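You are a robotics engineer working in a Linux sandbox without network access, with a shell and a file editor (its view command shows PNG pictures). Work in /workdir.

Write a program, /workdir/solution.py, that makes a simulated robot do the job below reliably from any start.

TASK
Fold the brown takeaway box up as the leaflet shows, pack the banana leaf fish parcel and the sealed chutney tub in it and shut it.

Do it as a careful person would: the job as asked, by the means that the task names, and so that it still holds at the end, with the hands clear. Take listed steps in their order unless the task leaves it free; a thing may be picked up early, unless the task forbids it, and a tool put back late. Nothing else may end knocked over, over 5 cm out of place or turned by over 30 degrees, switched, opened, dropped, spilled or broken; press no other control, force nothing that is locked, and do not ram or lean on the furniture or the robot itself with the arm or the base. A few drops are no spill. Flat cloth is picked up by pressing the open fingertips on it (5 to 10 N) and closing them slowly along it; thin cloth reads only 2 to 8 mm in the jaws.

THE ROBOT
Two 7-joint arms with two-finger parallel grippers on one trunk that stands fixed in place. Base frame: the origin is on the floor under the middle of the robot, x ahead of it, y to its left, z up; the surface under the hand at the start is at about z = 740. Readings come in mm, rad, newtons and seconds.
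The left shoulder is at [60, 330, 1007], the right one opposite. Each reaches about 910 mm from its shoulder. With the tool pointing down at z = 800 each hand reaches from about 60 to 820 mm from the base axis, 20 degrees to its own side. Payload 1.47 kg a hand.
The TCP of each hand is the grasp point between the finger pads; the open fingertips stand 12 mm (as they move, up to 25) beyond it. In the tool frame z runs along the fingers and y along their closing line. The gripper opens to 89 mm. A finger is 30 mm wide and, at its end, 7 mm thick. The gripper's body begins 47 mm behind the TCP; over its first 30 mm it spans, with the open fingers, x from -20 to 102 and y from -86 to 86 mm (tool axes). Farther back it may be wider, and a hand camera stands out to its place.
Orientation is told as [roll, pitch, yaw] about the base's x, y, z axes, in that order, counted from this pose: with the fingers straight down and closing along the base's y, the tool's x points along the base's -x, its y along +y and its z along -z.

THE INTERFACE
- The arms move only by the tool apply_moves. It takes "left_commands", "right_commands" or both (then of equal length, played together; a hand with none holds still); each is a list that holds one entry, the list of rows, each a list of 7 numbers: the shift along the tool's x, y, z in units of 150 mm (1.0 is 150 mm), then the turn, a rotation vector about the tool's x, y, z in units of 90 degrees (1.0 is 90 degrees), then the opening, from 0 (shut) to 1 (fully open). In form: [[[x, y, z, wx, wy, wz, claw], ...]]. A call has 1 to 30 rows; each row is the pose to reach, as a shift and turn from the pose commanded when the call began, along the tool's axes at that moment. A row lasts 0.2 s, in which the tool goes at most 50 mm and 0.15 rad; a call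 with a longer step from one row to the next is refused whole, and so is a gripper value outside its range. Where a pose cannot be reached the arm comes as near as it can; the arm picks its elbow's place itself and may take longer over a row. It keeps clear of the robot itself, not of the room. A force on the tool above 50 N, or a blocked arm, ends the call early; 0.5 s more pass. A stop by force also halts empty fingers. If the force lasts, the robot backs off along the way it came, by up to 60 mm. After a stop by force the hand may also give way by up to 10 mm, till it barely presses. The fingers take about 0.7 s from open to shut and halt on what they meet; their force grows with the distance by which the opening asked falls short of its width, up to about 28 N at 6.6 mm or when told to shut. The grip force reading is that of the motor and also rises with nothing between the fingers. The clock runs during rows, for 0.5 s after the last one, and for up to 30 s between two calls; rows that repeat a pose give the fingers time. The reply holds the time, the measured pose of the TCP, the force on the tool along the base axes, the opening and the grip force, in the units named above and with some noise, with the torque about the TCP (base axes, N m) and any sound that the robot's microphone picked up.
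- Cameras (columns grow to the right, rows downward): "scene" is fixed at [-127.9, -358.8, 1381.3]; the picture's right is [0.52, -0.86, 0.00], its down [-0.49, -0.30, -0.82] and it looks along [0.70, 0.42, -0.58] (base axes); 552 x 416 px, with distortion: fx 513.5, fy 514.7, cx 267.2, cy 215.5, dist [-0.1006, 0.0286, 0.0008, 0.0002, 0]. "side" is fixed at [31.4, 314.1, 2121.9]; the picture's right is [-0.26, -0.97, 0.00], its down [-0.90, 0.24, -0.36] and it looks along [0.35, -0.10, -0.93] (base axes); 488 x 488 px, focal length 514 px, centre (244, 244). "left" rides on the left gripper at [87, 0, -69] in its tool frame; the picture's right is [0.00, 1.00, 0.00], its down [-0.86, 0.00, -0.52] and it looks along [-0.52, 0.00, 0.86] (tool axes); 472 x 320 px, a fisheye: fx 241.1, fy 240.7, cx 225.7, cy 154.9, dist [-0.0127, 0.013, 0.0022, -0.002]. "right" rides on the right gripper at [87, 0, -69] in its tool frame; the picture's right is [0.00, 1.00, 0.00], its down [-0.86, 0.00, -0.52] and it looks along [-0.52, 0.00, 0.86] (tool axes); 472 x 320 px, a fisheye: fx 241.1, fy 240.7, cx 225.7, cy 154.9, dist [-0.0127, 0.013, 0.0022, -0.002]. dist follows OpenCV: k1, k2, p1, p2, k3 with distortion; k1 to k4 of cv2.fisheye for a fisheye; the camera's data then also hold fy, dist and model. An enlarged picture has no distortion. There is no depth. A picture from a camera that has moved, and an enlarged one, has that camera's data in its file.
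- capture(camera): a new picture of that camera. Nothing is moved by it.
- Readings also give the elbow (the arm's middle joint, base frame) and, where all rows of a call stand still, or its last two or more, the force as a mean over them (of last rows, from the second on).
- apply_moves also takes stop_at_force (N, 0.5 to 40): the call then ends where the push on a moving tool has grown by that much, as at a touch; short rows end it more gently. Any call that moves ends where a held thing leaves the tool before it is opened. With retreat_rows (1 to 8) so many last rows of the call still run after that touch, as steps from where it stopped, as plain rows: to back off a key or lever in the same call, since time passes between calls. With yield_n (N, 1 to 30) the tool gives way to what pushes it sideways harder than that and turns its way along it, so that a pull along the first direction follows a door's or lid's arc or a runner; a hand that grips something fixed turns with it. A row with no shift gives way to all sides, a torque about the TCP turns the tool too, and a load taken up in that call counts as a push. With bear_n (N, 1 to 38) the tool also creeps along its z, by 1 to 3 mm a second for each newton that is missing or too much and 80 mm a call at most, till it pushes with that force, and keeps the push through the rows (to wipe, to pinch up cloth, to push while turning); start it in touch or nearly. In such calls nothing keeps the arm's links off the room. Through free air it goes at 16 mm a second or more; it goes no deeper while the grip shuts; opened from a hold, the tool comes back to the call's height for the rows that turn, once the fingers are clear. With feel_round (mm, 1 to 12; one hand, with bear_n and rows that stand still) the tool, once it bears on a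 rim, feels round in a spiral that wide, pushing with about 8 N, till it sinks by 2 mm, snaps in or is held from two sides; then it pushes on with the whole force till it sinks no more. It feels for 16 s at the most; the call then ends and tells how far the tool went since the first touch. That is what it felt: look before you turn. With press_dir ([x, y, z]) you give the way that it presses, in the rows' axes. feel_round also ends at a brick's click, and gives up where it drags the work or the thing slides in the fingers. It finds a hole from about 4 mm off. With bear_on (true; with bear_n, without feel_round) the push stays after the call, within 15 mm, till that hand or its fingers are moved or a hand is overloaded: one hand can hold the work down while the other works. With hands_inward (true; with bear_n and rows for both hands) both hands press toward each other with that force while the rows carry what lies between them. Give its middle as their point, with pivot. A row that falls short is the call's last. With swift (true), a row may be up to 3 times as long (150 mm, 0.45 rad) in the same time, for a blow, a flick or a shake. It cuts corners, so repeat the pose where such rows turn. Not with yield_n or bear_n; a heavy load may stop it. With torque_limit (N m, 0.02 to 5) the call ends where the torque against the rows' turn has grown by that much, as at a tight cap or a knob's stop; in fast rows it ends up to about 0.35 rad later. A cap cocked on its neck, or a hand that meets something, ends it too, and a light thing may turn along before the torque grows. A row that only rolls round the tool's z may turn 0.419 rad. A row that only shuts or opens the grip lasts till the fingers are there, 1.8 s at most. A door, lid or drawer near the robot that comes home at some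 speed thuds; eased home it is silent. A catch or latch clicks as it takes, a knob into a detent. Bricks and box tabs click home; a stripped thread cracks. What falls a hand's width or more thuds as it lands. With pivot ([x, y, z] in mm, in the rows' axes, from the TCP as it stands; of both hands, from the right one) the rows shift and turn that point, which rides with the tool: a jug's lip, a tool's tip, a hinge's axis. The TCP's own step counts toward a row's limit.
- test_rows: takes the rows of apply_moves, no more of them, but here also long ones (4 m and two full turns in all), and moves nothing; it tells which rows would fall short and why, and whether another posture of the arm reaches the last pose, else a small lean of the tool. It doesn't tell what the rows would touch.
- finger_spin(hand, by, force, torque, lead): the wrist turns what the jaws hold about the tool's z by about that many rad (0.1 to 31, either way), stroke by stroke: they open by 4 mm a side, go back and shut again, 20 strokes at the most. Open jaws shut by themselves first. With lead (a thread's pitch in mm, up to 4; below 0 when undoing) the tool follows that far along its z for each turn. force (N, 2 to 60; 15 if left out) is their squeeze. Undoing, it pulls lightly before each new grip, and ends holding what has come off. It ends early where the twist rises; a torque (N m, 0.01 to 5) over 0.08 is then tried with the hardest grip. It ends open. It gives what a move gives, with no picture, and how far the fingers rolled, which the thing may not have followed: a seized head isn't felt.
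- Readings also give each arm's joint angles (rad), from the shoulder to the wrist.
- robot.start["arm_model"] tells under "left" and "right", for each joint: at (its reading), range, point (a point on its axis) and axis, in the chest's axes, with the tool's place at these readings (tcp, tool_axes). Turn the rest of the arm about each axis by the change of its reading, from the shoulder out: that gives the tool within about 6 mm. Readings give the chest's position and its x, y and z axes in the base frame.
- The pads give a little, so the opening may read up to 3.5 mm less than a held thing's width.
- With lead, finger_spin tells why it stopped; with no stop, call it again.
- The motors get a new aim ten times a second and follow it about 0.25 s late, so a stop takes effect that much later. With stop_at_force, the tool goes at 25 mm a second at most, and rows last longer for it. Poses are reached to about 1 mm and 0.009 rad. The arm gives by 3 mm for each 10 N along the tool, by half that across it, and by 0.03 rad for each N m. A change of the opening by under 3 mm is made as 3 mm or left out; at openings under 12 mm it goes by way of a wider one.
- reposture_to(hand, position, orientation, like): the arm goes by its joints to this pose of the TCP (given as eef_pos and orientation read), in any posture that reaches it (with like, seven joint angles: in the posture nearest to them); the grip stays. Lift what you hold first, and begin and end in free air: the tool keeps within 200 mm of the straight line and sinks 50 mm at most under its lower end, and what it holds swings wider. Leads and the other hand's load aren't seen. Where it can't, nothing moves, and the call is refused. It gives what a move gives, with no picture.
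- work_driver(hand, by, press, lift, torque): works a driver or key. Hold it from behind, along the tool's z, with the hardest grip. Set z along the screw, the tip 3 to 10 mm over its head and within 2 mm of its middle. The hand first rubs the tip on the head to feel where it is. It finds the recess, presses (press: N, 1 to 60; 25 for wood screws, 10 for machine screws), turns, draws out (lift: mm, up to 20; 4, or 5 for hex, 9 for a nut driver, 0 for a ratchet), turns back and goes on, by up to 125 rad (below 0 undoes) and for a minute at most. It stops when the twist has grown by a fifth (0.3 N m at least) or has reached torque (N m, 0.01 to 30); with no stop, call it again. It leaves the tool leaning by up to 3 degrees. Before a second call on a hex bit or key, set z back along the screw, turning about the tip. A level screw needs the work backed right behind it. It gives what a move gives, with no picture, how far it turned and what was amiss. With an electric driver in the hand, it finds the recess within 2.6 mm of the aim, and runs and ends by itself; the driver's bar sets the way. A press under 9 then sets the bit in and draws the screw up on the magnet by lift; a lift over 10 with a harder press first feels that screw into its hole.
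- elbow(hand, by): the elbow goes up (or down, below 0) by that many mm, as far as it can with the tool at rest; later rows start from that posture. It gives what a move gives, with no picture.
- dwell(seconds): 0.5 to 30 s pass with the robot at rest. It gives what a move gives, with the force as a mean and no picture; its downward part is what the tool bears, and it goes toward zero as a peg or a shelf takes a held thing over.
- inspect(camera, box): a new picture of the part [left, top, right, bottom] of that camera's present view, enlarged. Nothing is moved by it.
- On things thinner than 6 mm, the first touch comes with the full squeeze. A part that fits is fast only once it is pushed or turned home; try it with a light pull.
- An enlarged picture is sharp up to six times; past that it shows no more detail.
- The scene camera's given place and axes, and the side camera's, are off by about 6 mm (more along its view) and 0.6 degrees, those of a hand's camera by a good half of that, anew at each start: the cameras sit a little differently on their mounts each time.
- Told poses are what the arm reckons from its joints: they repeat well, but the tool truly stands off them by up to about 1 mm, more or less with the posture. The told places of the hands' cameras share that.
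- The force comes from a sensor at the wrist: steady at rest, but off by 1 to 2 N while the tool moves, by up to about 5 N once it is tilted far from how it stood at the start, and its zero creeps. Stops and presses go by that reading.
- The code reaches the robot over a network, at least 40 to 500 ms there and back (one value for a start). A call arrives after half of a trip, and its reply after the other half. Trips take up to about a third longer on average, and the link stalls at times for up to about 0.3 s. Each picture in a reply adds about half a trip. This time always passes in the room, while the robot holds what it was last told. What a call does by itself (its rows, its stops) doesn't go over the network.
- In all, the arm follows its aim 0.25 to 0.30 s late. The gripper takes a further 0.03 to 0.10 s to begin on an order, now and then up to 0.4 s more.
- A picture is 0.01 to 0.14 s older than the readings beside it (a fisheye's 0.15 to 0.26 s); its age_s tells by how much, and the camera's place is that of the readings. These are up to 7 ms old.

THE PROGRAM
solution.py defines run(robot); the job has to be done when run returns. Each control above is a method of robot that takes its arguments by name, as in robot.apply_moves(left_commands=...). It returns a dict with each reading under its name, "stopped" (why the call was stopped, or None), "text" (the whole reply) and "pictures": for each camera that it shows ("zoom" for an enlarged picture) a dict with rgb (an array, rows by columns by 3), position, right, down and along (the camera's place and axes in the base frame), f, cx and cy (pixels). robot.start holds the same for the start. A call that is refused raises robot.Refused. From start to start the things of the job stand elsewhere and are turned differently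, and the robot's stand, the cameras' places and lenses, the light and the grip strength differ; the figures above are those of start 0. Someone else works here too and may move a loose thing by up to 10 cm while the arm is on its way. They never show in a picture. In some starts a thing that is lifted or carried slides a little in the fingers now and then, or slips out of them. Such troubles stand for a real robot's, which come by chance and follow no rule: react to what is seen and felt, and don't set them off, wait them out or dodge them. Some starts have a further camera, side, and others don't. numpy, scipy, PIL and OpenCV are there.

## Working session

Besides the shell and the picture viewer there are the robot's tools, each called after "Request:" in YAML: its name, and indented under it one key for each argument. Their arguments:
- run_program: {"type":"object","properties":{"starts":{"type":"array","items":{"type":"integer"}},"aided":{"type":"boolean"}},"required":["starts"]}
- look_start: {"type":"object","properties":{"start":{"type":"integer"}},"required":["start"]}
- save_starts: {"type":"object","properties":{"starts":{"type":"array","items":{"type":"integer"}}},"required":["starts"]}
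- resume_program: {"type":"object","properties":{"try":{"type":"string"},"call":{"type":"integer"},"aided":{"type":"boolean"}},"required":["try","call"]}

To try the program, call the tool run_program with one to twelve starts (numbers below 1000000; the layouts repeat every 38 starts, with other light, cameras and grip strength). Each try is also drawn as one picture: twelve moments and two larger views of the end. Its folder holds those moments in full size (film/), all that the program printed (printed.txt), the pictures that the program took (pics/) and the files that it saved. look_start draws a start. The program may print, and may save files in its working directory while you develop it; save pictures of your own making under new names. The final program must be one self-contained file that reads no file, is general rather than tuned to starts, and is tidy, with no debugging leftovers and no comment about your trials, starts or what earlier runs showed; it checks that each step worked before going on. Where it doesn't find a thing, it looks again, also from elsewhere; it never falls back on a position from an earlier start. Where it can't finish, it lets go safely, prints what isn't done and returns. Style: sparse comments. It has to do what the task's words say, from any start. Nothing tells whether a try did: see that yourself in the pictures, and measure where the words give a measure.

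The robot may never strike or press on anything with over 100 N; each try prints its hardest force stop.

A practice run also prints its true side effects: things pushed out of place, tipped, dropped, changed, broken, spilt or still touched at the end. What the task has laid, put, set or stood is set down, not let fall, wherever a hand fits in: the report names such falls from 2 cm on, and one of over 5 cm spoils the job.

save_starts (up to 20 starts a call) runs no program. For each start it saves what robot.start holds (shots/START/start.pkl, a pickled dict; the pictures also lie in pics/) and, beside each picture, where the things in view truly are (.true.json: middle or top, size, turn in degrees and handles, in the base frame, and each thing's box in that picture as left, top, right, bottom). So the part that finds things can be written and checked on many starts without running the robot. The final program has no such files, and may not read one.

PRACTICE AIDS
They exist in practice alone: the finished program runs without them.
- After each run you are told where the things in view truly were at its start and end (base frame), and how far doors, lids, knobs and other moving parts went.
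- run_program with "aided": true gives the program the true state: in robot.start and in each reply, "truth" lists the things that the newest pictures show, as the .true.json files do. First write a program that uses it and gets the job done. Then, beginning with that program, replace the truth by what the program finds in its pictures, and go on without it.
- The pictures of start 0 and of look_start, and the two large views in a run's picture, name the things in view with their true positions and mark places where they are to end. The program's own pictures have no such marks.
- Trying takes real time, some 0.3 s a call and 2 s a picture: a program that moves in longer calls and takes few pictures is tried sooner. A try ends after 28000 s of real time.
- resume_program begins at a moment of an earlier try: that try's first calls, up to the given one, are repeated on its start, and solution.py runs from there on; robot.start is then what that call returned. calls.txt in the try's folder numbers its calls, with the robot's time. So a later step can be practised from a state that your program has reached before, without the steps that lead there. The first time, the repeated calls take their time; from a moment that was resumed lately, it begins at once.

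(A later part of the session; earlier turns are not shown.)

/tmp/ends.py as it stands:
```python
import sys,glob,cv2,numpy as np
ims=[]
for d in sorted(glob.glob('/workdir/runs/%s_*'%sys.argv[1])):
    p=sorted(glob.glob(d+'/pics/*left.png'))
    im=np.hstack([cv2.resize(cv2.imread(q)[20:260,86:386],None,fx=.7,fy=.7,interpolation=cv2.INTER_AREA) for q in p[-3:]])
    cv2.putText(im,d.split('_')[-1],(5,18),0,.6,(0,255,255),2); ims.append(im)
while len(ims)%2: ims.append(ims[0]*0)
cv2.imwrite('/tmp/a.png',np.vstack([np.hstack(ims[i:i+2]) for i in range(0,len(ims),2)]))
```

Request:
run_program:
  starts: [5047,5048,5049,5050,5051,5052,5053]

```text
start 5047: the program ran to its end; ended at 859 s after 324 calls; force stops 0; side effects: none; picture: runs/078_start5047/film.png
truly, at the start (base frame, mm): brown takeaway box middle [469.0, 96.0, 741.0], turned -94.0 degrees; banana leaf fish parcel middle [418.0, -178.0, 758.0], turned 65.0 degrees; brown takeaway box inside top [471.0, 96.0, 743.0], turned -94.0 degrees; sealed chutney tub middle [505.0, -218.0, 760.0], turned 65.0 degrees; brown takeaway box left side middle [478.0, 220.0, 741.0], turned to 0.0 degrees (shut 90.0, open 0.0); small steel tray middle [451.0, -193.0, 746.0], turned 65.0 degrees; brown takeaway box left front ear middle [366.0, 228.0, 741.0], turned to -0.0 degrees (shut 90.0, open 0.0); brown takeaway box left back ear middle [589.0, 212.0, 741.0], turned to 0.0 degrees (shut 90.0, open 0.0); brown takeaway box front wall middle [358.0, 104.0, 741.0], turned to -0.0 degrees (shut 90.0, open 0.0); brown takeaway box wall top middle [330.0, 107.0, 741.0], turned to -0.0 degrees (shut 90.0, open 0.0); brown takeaway box back wall middle [581.0, 88.0, 741.0], turned to -0.0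 degrees (shut 90.0, open 0.0); brown takeaway box inner wall middle [302.0, 109.0, 741.0], turned to -0.0 degrees (shut 90.0, open 0.0); brown takeaway box right side middle [460.0, -28.0, 741.0], turned to 0.0 degrees (shut 90.0, open 0.0); brown takeaway box left lid wing middle [699.0, 194.0, 741.0], turned to 0.0 degrees (shut 90.0, open 0.0); brown takeaway box right front ear middle [348.0, -19.0, 741.0], turned to -0.0 degrees (shut 90.0, open 0.0); brown takeaway box lid middle [687.0, 80.0, 741.0], turned to 0.0 degrees (shut 90.0, open 0.0)
truly, at the end (base frame, mm): brown takeaway box middle [403.0, 62.0, 741.0], turned -82.0 degrees; banana leaf fish parcel middle [406.0, 98.0, 757.0], turned 97.0 degrees; brown takeaway box inside top [405.0, 63.0, 743.0], turned -82.0 degrees; sealed chutney tub middle [414.0, 18.0, 759.0], turned 65.0 degrees; brown takeaway box left side middle [390.0, 161.0, 767.0], turned to 89.3 degrees (shut 90.0, open 0.0); brown takeaway box left lid wing middle [394.0, 155.0, 772.0], turned to 93.5 degrees (shut 90.0, open 0.0); brown takeaway box left front ear middle [311.0, 121.0, 767.0], turned to 89.6 degrees (shut 90.0, open 0.0); small steel tray middle [451.0, -193.0, 746.0], turned 65.0 degrees; brown takeaway box left back ear middle [476.0, 144.0, 767.0], turned to 89.4 degrees (shut 90.0, open 0.0); brown takeaway box wall top middle [320.0, 51.0, 792.0], turned to 85.7 degrees (shut 90.0, open 0.0)
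truly, parts that move: brown takeaway box left side turns from 90 (shut) to 0 (open) degrees: 0 at the start, 0 to 146.7 on the way, 89.3 at the end; brown takeaway box left front ear turns from 90 (shut) to 0 (open) degrees: -0 at the start, -27.9 to 141.6 on the way, 89.6 at the end; brown takeaway box left back ear turns from 90 (shut) to 0 (open) degrees: 0 at the start, -27.9 to 141.8 on the way, 89.4 at the end; brown takeaway box front wall turns from 90 (shut) to 0 (open) degrees: -0 at the start, -0 to 90.7 on the way, 89.4 at the end; brown takeaway box wall top turns from 90 (shut) to 0 (open) degrees: -0 at the start, -0 to 98.4 on the way, 85.7 at the end; brown takeaway box back wall turns from 90 (shut) to 0 (open) degrees: -0 at the start, -0.7 to 90.5 on the way, 87.5 at the end; brown takeaway box inner wall turns from 90 (shut) to 0 (open) degrees: -0 at the start, -0 to 110.6 on the way, 93.5 at the end; brown takeaway box right side turns from 90 (shut) to 0 (open) degrees: 0 at the start, 0 to 145.5 on the way, 89.6 at the end

start 5048: the program ran to its end; ended at 1027 s after 357 calls; force stops 0; side effects: none; picture: runs/078_start5048/film.png
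truly, at the start (base frame, mm): brown takeaway box middle [486.0, 147.0, 741.0], turned -124.0 degrees; banana leaf fish parcel middle [409.0, -207.0, 758.0], turned -170.0 degrees; brown takeaway box inside top [488.0, 146.0, 743.0], turned -124.0 degrees; sealed chutney tub middle [393.0, -113.0, 760.0], turned -170.0 degrees; small steel tray middle [403.0, -172.0, 746.0], turned -170.0 degrees; brown takeaway box right back ear middle [508.0, -18.0, 741.0], turned to 0.0 degrees (shut 90.0, open 0.0); brown takeaway box right lid wing middle [605.0, -72.0, 741.0], turned to 0.0 degrees (shut 90.0, open 0.0); brown takeaway box right side middle [416.0, 44.0, 741.0], turned to 0.0 degrees (shut 90.0, open 0.0); brown takeaway box front wall middle [394.0, 210.0, 741.0], turned to -0.0 degrees (shut 90.0, open 0.0); brown takeaway box wall top middle [371.0, 226.0, 741.0], turned to -0.0 degrees (shut 90.0, open 0.0); brown takeaway box inner wall middle [348.0, 242.0, 741.0], turned to -0.0 degrees (shut 90.0, open 0.0); brown takeaway box left front ear middle [463.0, 313.0, 741.0], turned to -0.0 degrees (shut 90.0, open 0.0); brown takeaway box right front ear middle [323.0, 108.0, 741.0], turned to -0.0 degrees (shut 90.0, open 0.0); brown takeaway box left side middle [556.0, 249.0, 741.0], turned to 0.0 degrees (shut 90.0, open 0.0); brown takeaway box back wall middle [579.0, 84.0, 741.0], turned to -0.0 degrees (shut 90.0, open 0.0); brown takeaway box lid middle [667.0, 24.0, 741.0], turned to 0.0 degrees (shut 90.0, open 0.0)
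truly, at the end (base frame, mm): brown takeaway box middle [404.0, 63.0, 741.0], turned -82.0 degrees; banana leaf fish parcel middle [405.0, 98.0, 757.0], turned -82.0 degrees; brown takeaway box inside top [406.0, 63.0, 743.0], turned -82.0 degrees; sealed chutney tub middle [416.0, 16.0, 759.0], turned -164.0 degrees; brown takeaway box left side middle [390.0, 162.0, 767.0], turned to 89.3 degrees (shut 90.0, open 0.0); brown takeaway box left lid wing middle [395.0, 156.0, 772.0], turned to 94.3 degrees (shut 90.0, open 0.0); brown takeaway box left front ear middle [311.0, 121.0, 767.0], turned to 89.6 degrees (shut 90.0, open 0.0); small steel tray middle [403.0, -172.0, 746.0], turned -170.0 degrees; brown takeaway box left back ear middle [476.0, 146.0, 767.0], turned to 89.5 degrees (shut 90.0, open 0.0); brown takeaway box wall top middle [321.0, 51.0, 792.0], turned to 85.9 degrees (shut 90.0, open 0.0)
truly, parts that move: brown takeaway box right back ear turns from 90 (shut) to 0 (open) degrees: 0 at the start, -27.9 to 142 on the way, 89.5 at the end; brown takeaway box right lid wing turns from 90 (shut) to 0 (open) degrees: 0 at the start, 0 to 158 on the way, 93.6 at the end; brown takeaway box right side turns from 90 (shut) to 0 (open) degrees: 0 at the start, 0 to 146.6 on the way, 89.3 at the end; brown takeaway box front wall turns from 90 (shut) to 0 (open) degrees: -0 at the start, -0 to 90.6 on the way, 89.4 at the end; brown takeaway box wall top turns from 90 (shut) to 0 (open) degrees: -0 at the start, -0 to 98.4 on the way, 85.9 at the end; brown takeaway box inner wall turns from 90 (shut) to 0 (open) degrees: -0 at the start, -0 to 109.4 on the way, 93.3 at the end; brown takeaway box left front ear turns from 90 (shut) to 0 (open)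 degrees: -0 at the start, -25 to 147.5 on the way, 89.6 at the end; brown takeaway box right front ear turns from 90 (shut) to 0 (open) degrees: -0 at the start, -27.9 to 146.4 on the way, 89.6 at the end
tub: it is not in the jaws

start 5049: the program ran to its end; ended at 915 s after 331 calls; force stops 0; side effects: none; picture: runs/078_start5049/film.png
truly, at the start (base frame, mm): brown takeaway box middle [509.0, 191.0, 741.0], turned -67.0 degrees; banana leaf fish parcel middle [468.0, -90.0, 758.0], turned 42.0 degrees; brown takeaway box inside top [510.0, 192.0, 743.0], turned -67.0 degrees; sealed chutney tub middle [532.0, -161.0, 760.0], turned 42.0 degrees; small steel tray middle [492.0, -117.0, 746.0], turned 42.0 degrees; brown takeaway box right front ear middle [455.0, 33.0, 741.0], turned to -0.0 degrees (shut 90.0, open 0.0); brown takeaway box left side middle [460.0, 305.0, 741.0], turned to 0.0 degrees (shut 90.0, open 0.0); brown takeaway box front wall middle [406.0, 147.0, 741.0], turned to -0.0 degrees (shut 90.0, open 0.0); brown takeaway box left front ear middle [356.0, 260.0, 741.0], turned to -0.0 degrees (shut 90.0, open 0.0); brown takeaway box wall top middle [380.0, 135.0, 741.0], turned to -0.0 degrees (shut 90.0, open 0.0); brown takeaway box inner wall middle [355.0, 124.0, 741.0], turned to -0.0 degrees (shut 90.0, open 0.0); brown takeaway box right side middle [558.0, 77.0, 741.0], turned to 0.0 degrees (shut 90.0, open 0.0); brown takeaway box back wall middle [611.0, 236.0, 741.0], turned to -0.0 degrees (shut 90.0, open 0.0); brown takeaway box left back ear middle [562.0, 349.0, 741.0], turned to 0.0 degrees (shut 90.0, open 0.0); brown takeaway box right back ear middle [660.0, 122.0, 741.0], turned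 to 0.0 degrees (shut 90.0, open 0.0); yellow napkin middle [661.0, -360.0, 746.0], its own corners [[586.0, -358.0, 741.0], [484.0, -454.0, 742.0], [671.0, -298.0, 742.0], [855.0, -293.0, 749.0]], 54% lying open
truly, at the end (base frame, mm): brown takeaway box middle [393.0, 101.0, 741.0], turned -78.0 degrees; banana leaf fish parcel middle [396.0, 139.0, 757.0], turned 102.0 degrees; brown takeaway box inside top [395.0, 101.0, 743.0], turned -78.0 degrees; sealed chutney tub middle [407.0, 52.0, 759.0], turned 42.0 degrees; brown takeaway box left lid wing middle [378.0, 194.0, 772.0], turned to 91.2 degrees (shut 90.0, open 0.0); brown takeaway box left side middle [373.0, 198.0, 767.0], turned to 89.2 degrees (shut 90.0, open 0.0); brown takeaway box left front ear middle [297.0, 152.0, 767.0], turned to 89.6 degrees (shut 90.0, open 0.0); brown takeaway box left back ear middle [460.0, 188.0, 767.0], turned to 89.4 degrees (shut 90.0, open 0.0); brown takeaway box wall top middle [311.0, 84.0, 792.0], turned to 84.4 degrees (shut 90.0, open 0.0); brown takeaway box lid middle [400.0, 102.0, 792.0], turned to 92.5 degrees (shut 90.0, open 0.0); brown takeaway box lid flap middle [319.0, 85.0, 771.0], turned to 87.2 degrees (shut 90.0, open 0.0); brown takeaway box inner wall middle [315.0, 84.0, 768.0], turned to 94.7 degrees (shut 90.0, open 0.0); brown takeaway box front wall middle [308.0, 83.0, 767.0], turned to 89.4 degrees (shut 90.0, open 0.0)
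truly, parts that move: brown takeaway box right front ear turns from 90 (shut) to 0 (open) degrees: -0 at the start, -27.7 to 147.2 on the way, 89.6 at the end; brown takeaway box left side turns from 90 (shut) to 0 (open) degrees: 0 at the start, 0 to 146.7 on the way, 89.2 at the end; brown takeaway box front wall turns from 90 (shut) to 0 (open) degrees: -0 at the start, -0 to 90.7 on the way, 89.4 at the end; brown takeaway box left front ear turns from 90 (shut) to 0 (open) degrees: -0 at the start, -27.9 to 143.5 on the way, 89.6 at the end; brown takeaway box wall top turns from 90 (shut) to 0 (open) degrees: -0 at the start, -0 to 98.4 on the way, 84.4 at the end; brown takeaway box inner wall turns from 90 (shut) to 0 (open) degrees: -0 at the start, -0 to 110.1 on the way, 94.7 at the end; brown takeaway box right side turns from 90 (shut) to 0 (open) degrees: 0 at the start, 0 to 146.1 on the way, 89.2 at the end; brown takeaway box back wall turns from 90 (shut) to 0 (open) degrees: -0 at the start, -0.7 to 90.5 on the way, 87.5 at the end

start 5050: the program ran to its end; ended at 935 s after 332 calls; force stops 0; side effects: none; picture: runs/078_start5050/film.png
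truly, at the start (base frame, mm): brown takeaway box middle [491.0, 210.0, 741.0], turned -104.0 degrees; banana leaf fish parcel middle [493.0, -121.0, 758.0], turned -46.0 degrees; brown takeaway box inside top [493.0, 209.0, 743.0], turned -104.0 degrees; sealed chutney tub middle [425.0, -188.0, 760.0], turned -46.0 degrees; small steel tray middle [468.0, -146.0, 746.0], turned -46.0 degrees; brown takeaway box front wall middle [383.0, 238.0, 741.0], turned to -0.0 degrees (shut 90.0, open 0.0); brown takeaway box wall top middle [356.0, 245.0, 741.0], turned to -0.0 degrees (shut 90.0, open 0.0); brown takeaway box inner wall middle [329.0, 252.0, 741.0], turned to -0.0 degrees (shut 90.0, open 0.0); brown takeaway box left front ear middle [414.0, 358.0, 741.0], turned to -0.0 degrees (shut 90.0, open 0.0); brown takeaway box right front ear middle [351.0, 118.0, 741.0], turned to -0.0 degrees (shut 90.0, open 0.0); brown takeaway box left side middle [522.0, 330.0, 741.0], turned to 0.0 degrees (shut 90.0, open 0.0); brown takeaway box right side middle [460.0, 90.0, 741.0], turned to 0.0 degrees (shut 90.0, open 0.0); brown takeaway box right back ear middle [568.0, 62.0, 741.0], turned to 0.0 degrees (shut 90.0, open 0.0); brown takeaway box back wall middle [600.0, 182.0, 741.0], turned to -0.0 degrees (shut 90.0, open 0.0); brown takeaway box left back ear middle [630.0, 302.0, 741.0], turned to 0.0 degrees (shut 90.0, open 0.0); brown takeaway box right lid wing middle [677.0, 44.0, 741.0], turned to 0.0 degrees (shut 90.0, open 0.0)
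truly, at the end (base frame, mm): brown takeaway box middle [403.0, 72.0, 741.0], turned -82.0 degrees; banana leaf fish parcel middle [404.0, 109.0, 757.0], turned -82.0 degrees; brown takeaway box inside top [405.0, 72.0, 743.0], turned -82.0 degrees; sealed chutney tub middle [415.0, 23.0, 759.0], turned -46.0 degrees; brown takeaway box left side middle [389.0, 170.0, 767.0], turned to 89.2 degrees (shut 90.0, open 0.0); brown takeaway box left lid wing middle [394.0, 165.0, 772.0], turned to 92.7 degrees (shut 90.0, open 0.0); brown takeaway box left front ear middle [311.0, 129.0, 767.0], turned to 89.6 degrees (shut 90.0, open 0.0); brown takeaway box left back ear middle [476.0, 154.0, 767.0], turned to 89.4 degrees (shut 90.0, open 0.0); brown takeaway box wall top middle [321.0, 59.0, 792.0], turned to 86.4 degrees (shut 90.0, open 0.0); brown takeaway box lid middle [411.0, 73.0, 792.0], turned to 92.3 degrees (shut 90.0, open 0.0)
truly, parts that move: brown takeaway box front wall turns from 90 (shut) to 0 (open) degrees: -0 at the start, -0 to 90.8 on the way, 89.4 at the end; brown takeaway box wall top turns from 90 (shut) to 0 (open) degrees: -0 at the start, -0 to 98.4 on the way, 86.4 at the end; brown takeaway box inner wall turns from 90 (shut) to 0 (open) degrees: -0 at the start, -0 to 110.2 on the way, 92.8 at the end; brown takeaway box left front ear turns from 90 (shut) to 0 (open) degrees: -0 at the start, -27.9 to 142 on the way, 89.6 at the end; brown takeaway box right front ear turns from 90 (shut) to 0 (open) degrees: -0 at the start, -27.9 to 144.3 on the way, 89.6 at the end; brown takeaway box left side turns from 90 (shut) to 0 (open) degrees: 0 at the start, 0 to 146.7 on the way, 89.2 at the end; brown takeaway box right side turns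 from 90 (shut) to 0 (open) degrees: 0 at the start, 0 to 146.5 on the way, 89.2 at the end; brown takeaway box right back ear turns from 90 (shut) to 0 (open) degrees: 0 at the start, -27.9 to 142.6 on the way, 89.4 at the end

start 5051: the program ran to its end; ended at 863 s after 331 calls; force stops 0; side effects: none; picture: runs/078_start5051/film.png
truly, at the start (base frame, mm): brown takeaway box middle [518.0, 197.0, 741.0], turned -136.0 degrees; banana leaf fish parcel middle [471.0, -124.0, 758.0], turned -69.0 degrees; brown takeaway box inside top [519.0, 196.0, 743.0], turned -136.0 degrees; sealed chutney tub middle [381.0, -158.0, 760.0], turned -69.0 degrees; small steel tray middle [437.0, -137.0, 746.0], turned -69.0 degrees; brown takeaway box right front ear middle [351.0, 192.0, 741.0], turned to -0.0 degrees (shut 90.0, open 0.0); brown takeaway box front wall middle [440.0, 277.0, 741.0], turned to -0.0 degrees (shut 90.0, open 0.0); brown takeaway box right back ear middle [506.0, 31.0, 741.0], turned to 0.0 degrees (shut 90.0, open 0.0); brown takeaway box wall top middle [420.0, 298.0, 741.0], turned to -0.0 degrees (shut 90.0, open 0.0); brown takeaway box right lid wing middle [591.0, -41.0, 741.0], turned to 0.0 degrees (shut 90.0, open 0.0); brown takeaway box right side middle [429.0, 111.0, 741.0], turned to 0.0 degrees (shut 90.0, open 0.0); brown takeaway box inner wall middle [401.0, 318.0, 741.0], turned to -0.0 degrees (shut 90.0, open 0.0); brown takeaway box left front ear middle [529.0, 364.0, 741.0], turned to -0.0 degrees (shut 90.0, open 0.0); brown takeaway box back wall middle [596.0, 117.0, 741.0], turned to -0.0 degrees (shut 90.0, open 0.0); brown takeaway box left side middle [607.0, 284.0, 741.0],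 turned to 0.0 degrees (shut 90.0, open 0.0); brown takeaway box lid middle [670.0, 41.0, 741.0], turned to 0.0 degrees (shut 90.0, open 0.0)
truly, at the end (base frame, mm): brown takeaway box middle [402.0, 72.0, 741.0], turned -82.0 degrees; banana leaf fish parcel middle [403.0, 109.0, 757.0], turned -81.0 degrees; sealed chutney tub middle [416.0, 28.0, 759.0], turned -70.0 degrees; brown takeaway box left side middle [388.0, 171.0, 767.0], turned to 89.2 degrees (shut 90.0, open 0.0); brown takeaway box left lid wing middle [392.0, 165.0, 772.0], turned to 92.8 degrees (shut 90.0, open 0.0); brown takeaway box left front ear middle [310.0, 130.0, 767.0], turned to 89.6 degrees (shut 90.0, open 0.0); brown takeaway box left back ear middle [475.0, 155.0, 767.0], turned to 89.5 degrees (shut 90.0, open 0.0); brown takeaway box wall top middle [320.0, 61.0, 792.0], turned to 85.7 degrees (shut 90.0, open 0.0); brown takeaway box lid middle [408.0, 73.0, 791.0], turned to 91.4 degrees (shut 90.0, open 0.0); brown takeaway box lid flap middle [327.0, 62.0, 771.0], turned to 88.4 degrees (shut 90.0, open 0.0)
truly, parts that move: brown takeaway box right front ear turns from 90 (shut) to 0 (open) degrees: -0 at the start, -27.9 to 145.1 on the way, 89.6 at the end; brown takeaway box front wall turns from 90 (shut) to 0 (open) degrees: -0 at the start, -0 to 90.7 on the way, 89.4 at the end; brown takeaway box right back ear turns from 90 (shut) to 0 (open) degrees: 0 at the start, -27.9 to 138 on the way, 89.5 at the end; brown takeaway box wall top turns from 90 (shut) to 0 (open) degrees: -0 at the start, -0 to 98.5 on the way, 85.7 at the end; brown takeaway box right lid wing turns from 90 (shut) to 0 (open) degrees: 0 at the start, 0 to 153.5 on the way, 91 at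 the end; brown takeaway box right side turns from 90 (shut) to 0 (open) degrees: 0 at the start, 0 to 146.7 on the way, 89.2 at the end; brown takeaway box inner wall turns from 90 (shut) to 0 (open) degrees: -0 at the start, -0 to 109.2 on the way, 93.5 at the end; brown takeaway box left front ear turns from 90 (shut) to 0 (open) degrees: -0 at the start, -24.1 to 146.7 on the way, 89.6 at the end

start 5052: the program ran to its end; ended at 904 s after 327 calls; force stops 0; side effects: none; picture: runs/078_start5052/film.png
truly, at the start (base frame, mm): brown takeaway box middle [366.0, 66.0, 741.0], turned -89.0 degrees; banana leaf fish parcel middle [380.0, -231.0, 758.0], turned 41.0 degrees; brown takeaway box inside top [368.0, 66.0, 743.0], turned -89.0 degrees; sealed chutney tub middle [443.0, -304.0, 760.0], turned 41.0 degrees; brown takeaway box back wall middle [478.0, 67.0, 741.0], turned to -0.0 degrees (shut 90.0, open 0.0); brown takeaway box left back ear middle [476.0, 191.0, 741.0], turned to 0.0 degrees (shut 90.0, open 0.0); brown takeaway box left side middle [365.0, 190.0, 741.0], turned to 0.0 degrees (shut 90.0, open 0.0); brown takeaway box lid middle [584.0, 68.0, 741.0], turned to 0.0 degrees (shut 90.0, open 0.0); brown takeaway box right back ear middle [479.0, -57.0, 741.0], turned to 0.0 degrees (shut 90.0, open 0.0); brown takeaway box left lid wing middle [587.0, 182.0, 741.0], turned to 0.0 degrees (shut 90.0, open 0.0); brown takeaway box right side middle [367.0, -59.0, 741.0], turned to 0.0 degrees (shut 90.0, open 0.0); brown takeaway box right lid wing middle [589.0, -46.0, 741.0], turned to 0.0 degrees (shut 90.0, open 0.0); brown takeaway box front wall middle [254.0, 65.0, 741.0], turned to -0.0 degrees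 (shut 90.0, open 0.0); brown takeaway box left front ear middle [253.0, 189.0, 741.0], turned to -0.0 degrees (shut 90.0, open 0.0); brown takeaway box wall top middle [226.0, 64.0, 741.0], turned to -0.0 degrees (shut 90.0, open 0.0); brown takeaway box lid flap middle [686.0, 69.0, 741.0], turned to 0.0 degrees (shut 90.0, open 0.0)
truly, at the end (base frame, mm): brown takeaway box middle [404.0, 62.0, 741.0], turned -82.0 degrees; banana leaf fish parcel middle [404.0, 100.0, 757.0], turned 99.0 degrees; brown takeaway box inside top [406.0, 62.0, 743.0], turned -82.0 degrees; sealed chutney tub middle [416.0, 21.0, 759.0], turned 41.0 degrees; small steel tray middle [403.0, -258.0, 746.0], turned 41.0 degrees; brown takeaway box left lid wing middle [394.0, 156.0, 772.0], turned to 91.4 degrees (shut 90.0, open 0.0); brown takeaway box left side middle [390.0, 160.0, 767.0], turned to 89.2 degrees (shut 90.0, open 0.0); brown takeaway box left front ear middle [311.0, 119.0, 767.0], turned to 89.6 degrees (shut 90.0, open 0.0); takeaway box leaflet middle [636.0, 457.0, 873.0], turned -95.0 degrees; brown takeaway box left back ear middle [476.0, 144.0, 767.0], turned to 89.4 degrees (shut 90.0, open 0.0); brown takeaway box wall top middle [321.0, 50.0, 792.0], turned to 87.7 degrees (shut 90.0, open 0.0)
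truly, parts that move: brown takeaway box back wall turns from 90 (shut) to 0 (open) degrees: -0 at the start, -1.2 to 90.5 on the way, 87.5 at the end; brown takeaway box left back ear turns from 90 (shut) to 0 (open) degrees: 0 at the start, -31.2 to 142.6 on the way, 89.4 at the end; brown takeaway box left side turns from 90 (shut) to 0 (open) degrees: 0 at the start, 0 to 147.5 on the way, 89.2 at the end; brown takeaway box lid turns from 90 (shut) to 0 (open) degrees: 0 at the start, -1.2 to 92.4 on the way, 92.4 at the end; brown takeaway box right back ear turns from 90 (shut) to 0 (open) degrees: 0 at the start, -26.2 to 144.5 on the way, 89.4 at the end; brown takeaway box left lid wing turns from 90 (shut) to 0 (open) degrees: 0 at the start, 0 to 154.3 on the way, 91.4 at the end; brown takeaway box right side turns from 90 (shut) to 0 (open) degrees: 0 at the start, 0 to 145.6 on the way, 89.2 at the end; brown takeaway box right lid wing turns from 90 (shut) to 0 (open) degrees: 0 at the start, 0 to 159.4 on the way, 94.2 at the end

start 5053: the program ran to its end; ended at 885 s after 337 calls; force stops 0; side effects: none; picture: runs/078_start5053/film.png
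truly, at the start (base frame, mm): brown takeaway box middle [476.0, 155.0, 741.0], turned -106.0 degrees; banana leaf fish parcel middle [595.0, -138.0, 758.0], turned -101.0 degrees; brown takeaway box inside top [477.0, 155.0, 743.0], turned -106.0 degrees; sealed chutney tub middle [501.0, -119.0, 760.0], turned -101.0 degrees; brown takeaway box left side middle [509.0, 275.0, 741.0], turned to 0.0 degrees (shut 90.0, open 0.0); brown takeaway box left front ear middle [401.0, 305.0, 741.0], turned to -0.0 degrees (shut 90.0, open 0.0); brown takeaway box front wall middle [368.0, 185.0, 741.0], turned to -0.0 degrees (shut 90.0, open 0.0); small steel tray middle [559.0, -131.0, 746.0], turned -101.0 degrees; brown takeaway box wall top middle [341.0, 193.0, 741.0], turned to -0.0 degrees (shut 90.0, open 0.0); brown takeaway box left back ear middle [616.0, 244.0, 741.0], turned to 0.0 degrees (shut 90.0, open 0.0); brown takeaway box inner wall middle [314.0, 200.0, 741.0], turned to -0.0 degrees (shut 90.0, open 0.0); brown takeaway box back wall middle [583.0, 125.0, 741.0], turned to -0.0 degrees (shut 90.0, open 0.0); brown takeaway box right side middle [442.0, 35.0, 741.0], turned to 0.0 degrees (shut 90.0, open 0.0); brown takeaway box right back ear middle [549.0, 6.0, 741.0], turned to 0.0 degrees (shut 90.0, open 0.0); brown takeaway box right front ear middle [334.0, 66.0, 741.0], turned to -0.0 degrees (shut 90.0, open 0.0); brown takeaway box left lid wing middle [720.0, 205.0, 741.0], turned to 0.0 degrees (shut 90.0, open 0.0)
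truly, at the end (base frame, mm): brown takeaway box middle [403.0, 63.0, 741.0], turned -82.0 degrees; banana leaf fish parcel middle [402.0, 98.0, 757.0], turned -82.0 degrees; brown takeaway box inside top [404.0, 63.0, 743.0], turned -82.0 degrees; sealed chutney tub middle [414.0, 17.0, 759.0], turned -102.0 degrees; brown takeaway box left side middle [389.0, 162.0, 767.0], turned to 89.3 degrees (shut 90.0, open 0.0); brown takeaway box left lid wing middle [394.0, 157.0, 772.0], turned to 92.5 degrees (shut 90.0, open 0.0); brown takeaway box left front ear middle [310.0, 121.0, 767.0], turned to 89.6 degrees (shut 90.0, open 0.0); brown takeaway box left back ear middle [475.0, 145.0, 767.0], turned to 89.4 degrees (shut 90.0, open 0.0); brown takeaway box wall top middle [320.0, 52.0, 792.0], turned to 87.4 degrees (shut 90.0, open 0.0)
truly, parts that move: brown takeaway box left side turns from 90 (shut) to 0 (open) degrees: 0 at the start, 0 to 146.6 on the way, 89.3 at the end; brown takeaway box left front ear turns from 90 (shut) to 0 (open) degrees: -0 at the start, -27.9 to 144.7 on the way, 89.6 at the end; brown takeaway box front wall turns from 90 (shut) to 0 (open) degrees: -0 at the start, -0 to 90.6 on the way, 89.4 at the end; brown takeaway box wall top turns from 90 (shut) to 0 (open) degrees: -0 at the start, -0 to 98.5 on the way, 87.4 at the end; brown takeaway box left back ear turns from 90 (shut) to 0 (open) degrees: 0 at the start, -27.9 to 143.9 on the way, 89.4 at the end; brown takeaway box inner wall turns from 90 (shut) to 0 (open) degrees: -0 at the start, -0 to 110.9 on the way, 91.8 at the end; brown takeaway box back wall turns from 90 (shut) to 0 (open) degrees: -0 at the start, -0.7 to 90.5 on the way, 87.5 at the end; brown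 takeaway box right side turns from 90 (shut) to 0 (open) degrees: 0 at the start, 0 to 146.7 on the way, 89.6 at the end
```

```bash
cd /workdir; python3 /tmp/ends.py 078; for d in runs/07[5-8]_*; do if [ -s $d/printed.txt ]; then echo "$d: $(cat $d/printed.txt | tr '\n' '|')"; fi; done; cmp solution.py /tmp/solution_075.py && echo same; ls runs/078_start5048/pics | head -80
```

```text
runs/075_start5020: tub: it is not in the jaws|
runs/076_start5028: front wall: the inner wall is not down|
runs/076_start5029: tub: it is not in the jaws|
runs/077_start5044: front roll: the wall slipped off|
runs/078_start5048: tub: it is not in the jaws|
same
000_left.json
000_left.png
000_right.json
000_right.png
000_scene.json
000_scene.png
000_side.json
000_side.png
011_left.json
011_left.png
015_left.json
015_left.png
019_left.json
019_left.png
023_left.json
023_left.png
027_left.json
027_left.png
054_left.json
054_left.png
067_left.json
067_left.png
089_left.json
089_left.png
110_left.json
110_left.png
131_left.json
131_left.png
141_left.json
141_left.png
170_left.json
170_left.png
198_left.json
198_left.png
207_left.json
207_left.png
227_left.json
227_left.png
246_left.json
246_left.png
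263_left.json
263_left.png
280_left.json
280_left.png
291_left.json
291_left.png
301_left.json
301_left.png
306_right.json
306_right.png
310_right.json
310_right.png
313_right.json
313_right.png
316_right.json
316_right.png
330_left.json
330_left.png
335_right.json
335_right.png
339_right.json
339_right.png
342_right.json
342_right.png
345_right.json
345_right.png
355_left.json
355_left.png
360_right.json
360_right.png
364_right.json
364_right.png
367_right.json
367_right.png
370_right.json
370_right.png
384_left.json
384_left.png
404_left.json
404_left.png
```

View /tmp/a.png

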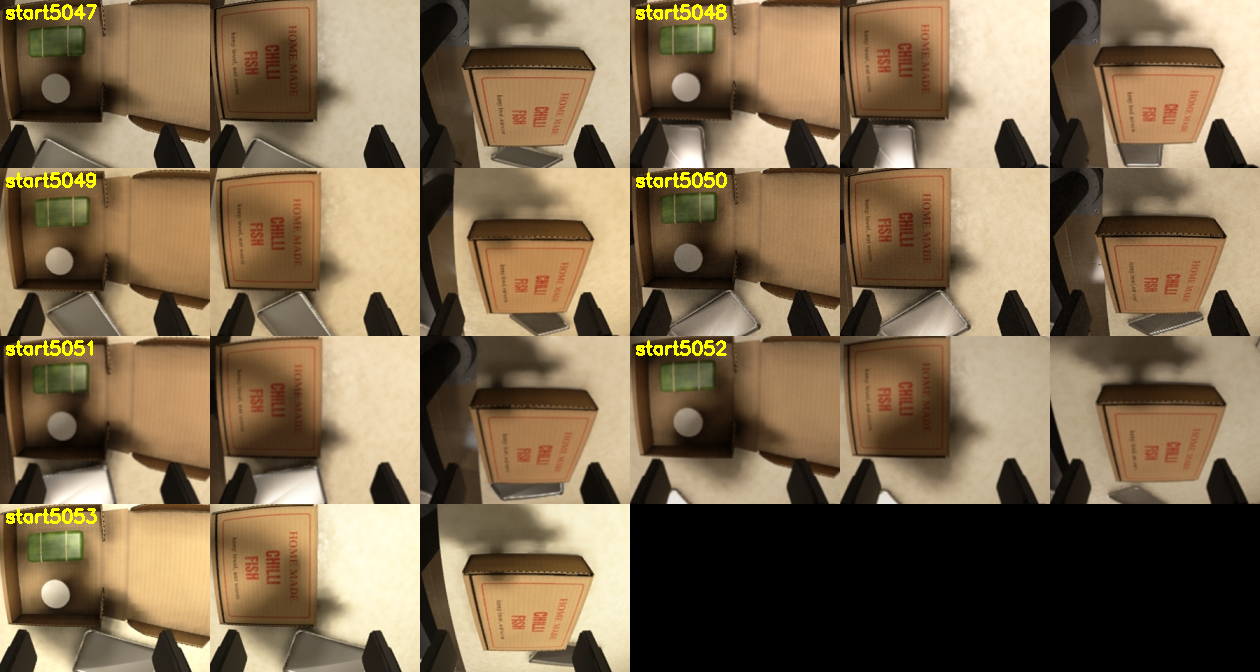

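```bash
cd /workdir; python3 - <<'E'
import glob,cv2,numpy as np
rows=[]
for d in ['runs/076_start5029','runs/078_start5048']:
    p=sorted(glob.glob(d+'/pics/*right.png'))[-8:]
    ims=[]
    for q in p:
        im=cv2.resize(cv2.imread(q),None,fx=.7,fy=.7,interpolation=cv2.INTER_AREA)
        cv2.putText(im,d[-4:]+' '+q.split('/')[-1][:3],(5,18),0,.6,(0,255,255),2); ims.append(im)
    rows+= [np.hstack(ims[:4]),np.hstack(ims[4:])]
cv2.imwrite('/tmp/b.png',np.vstack(rows))
E
sed -n '340,372p' runs/078_start5048/calls.txt | cut -c1-200
```

```text
340 977.6 s apply_moves
341 979.9 s apply_moves
342 985.1 s apply_moves
343 987.8 s apply_moves
344 991.0 s apply_moves
345 994.4 s apply_moves
346 996.9 s apply_moves
347 1001.2 s apply_moves
348 1010.0 s dwell
349 1011.9 s apply_moves
350 1016.3 s apply_moves
351 1017.8 s apply_moves
352 1018.2 s capture
353 1020.8 s apply_moves
354 1022.5 s apply_moves
355 1022.8 s capture
356 1026.0 s apply_moves
357 1027.3 s apply_moves
```

View /tmp/b.png

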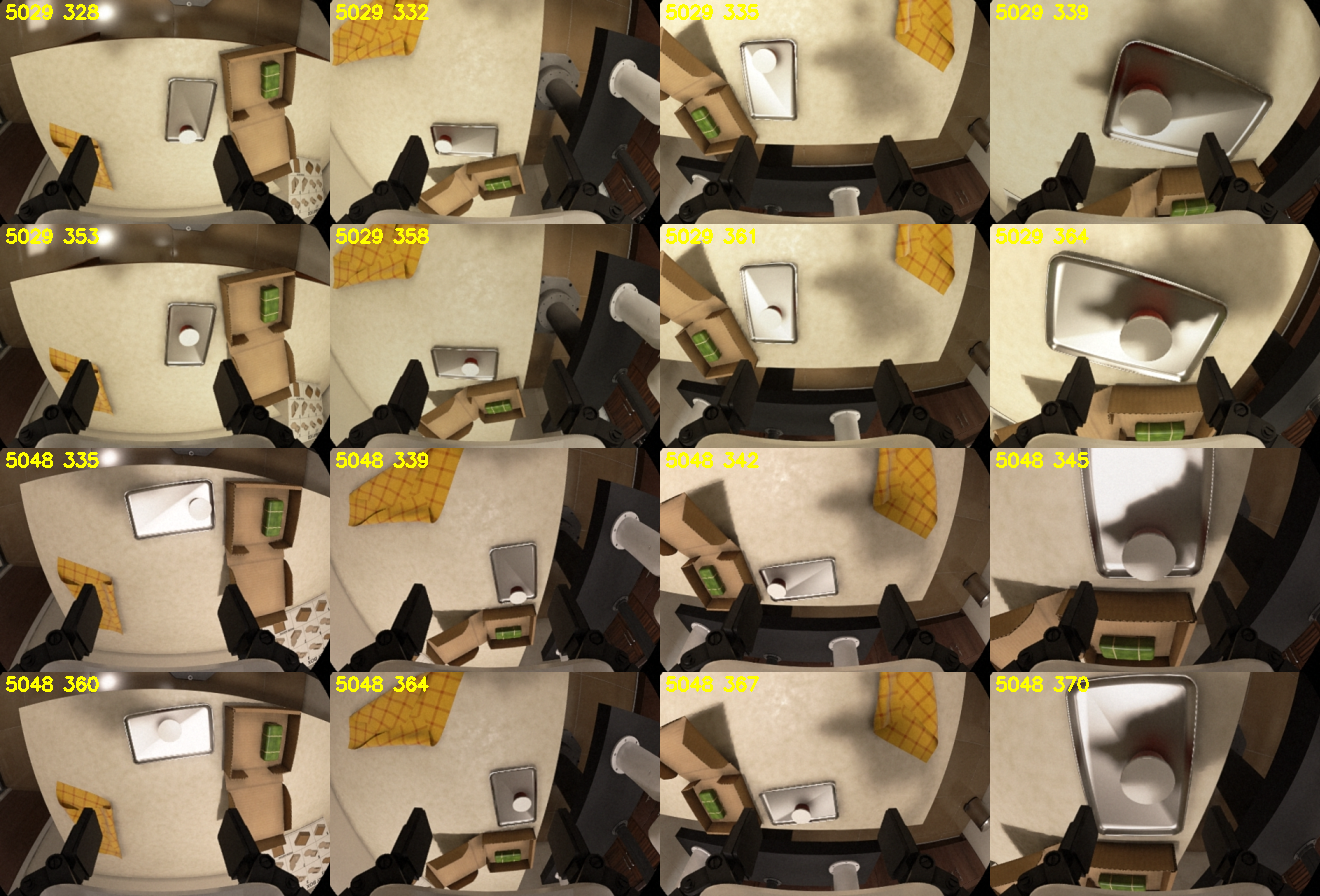

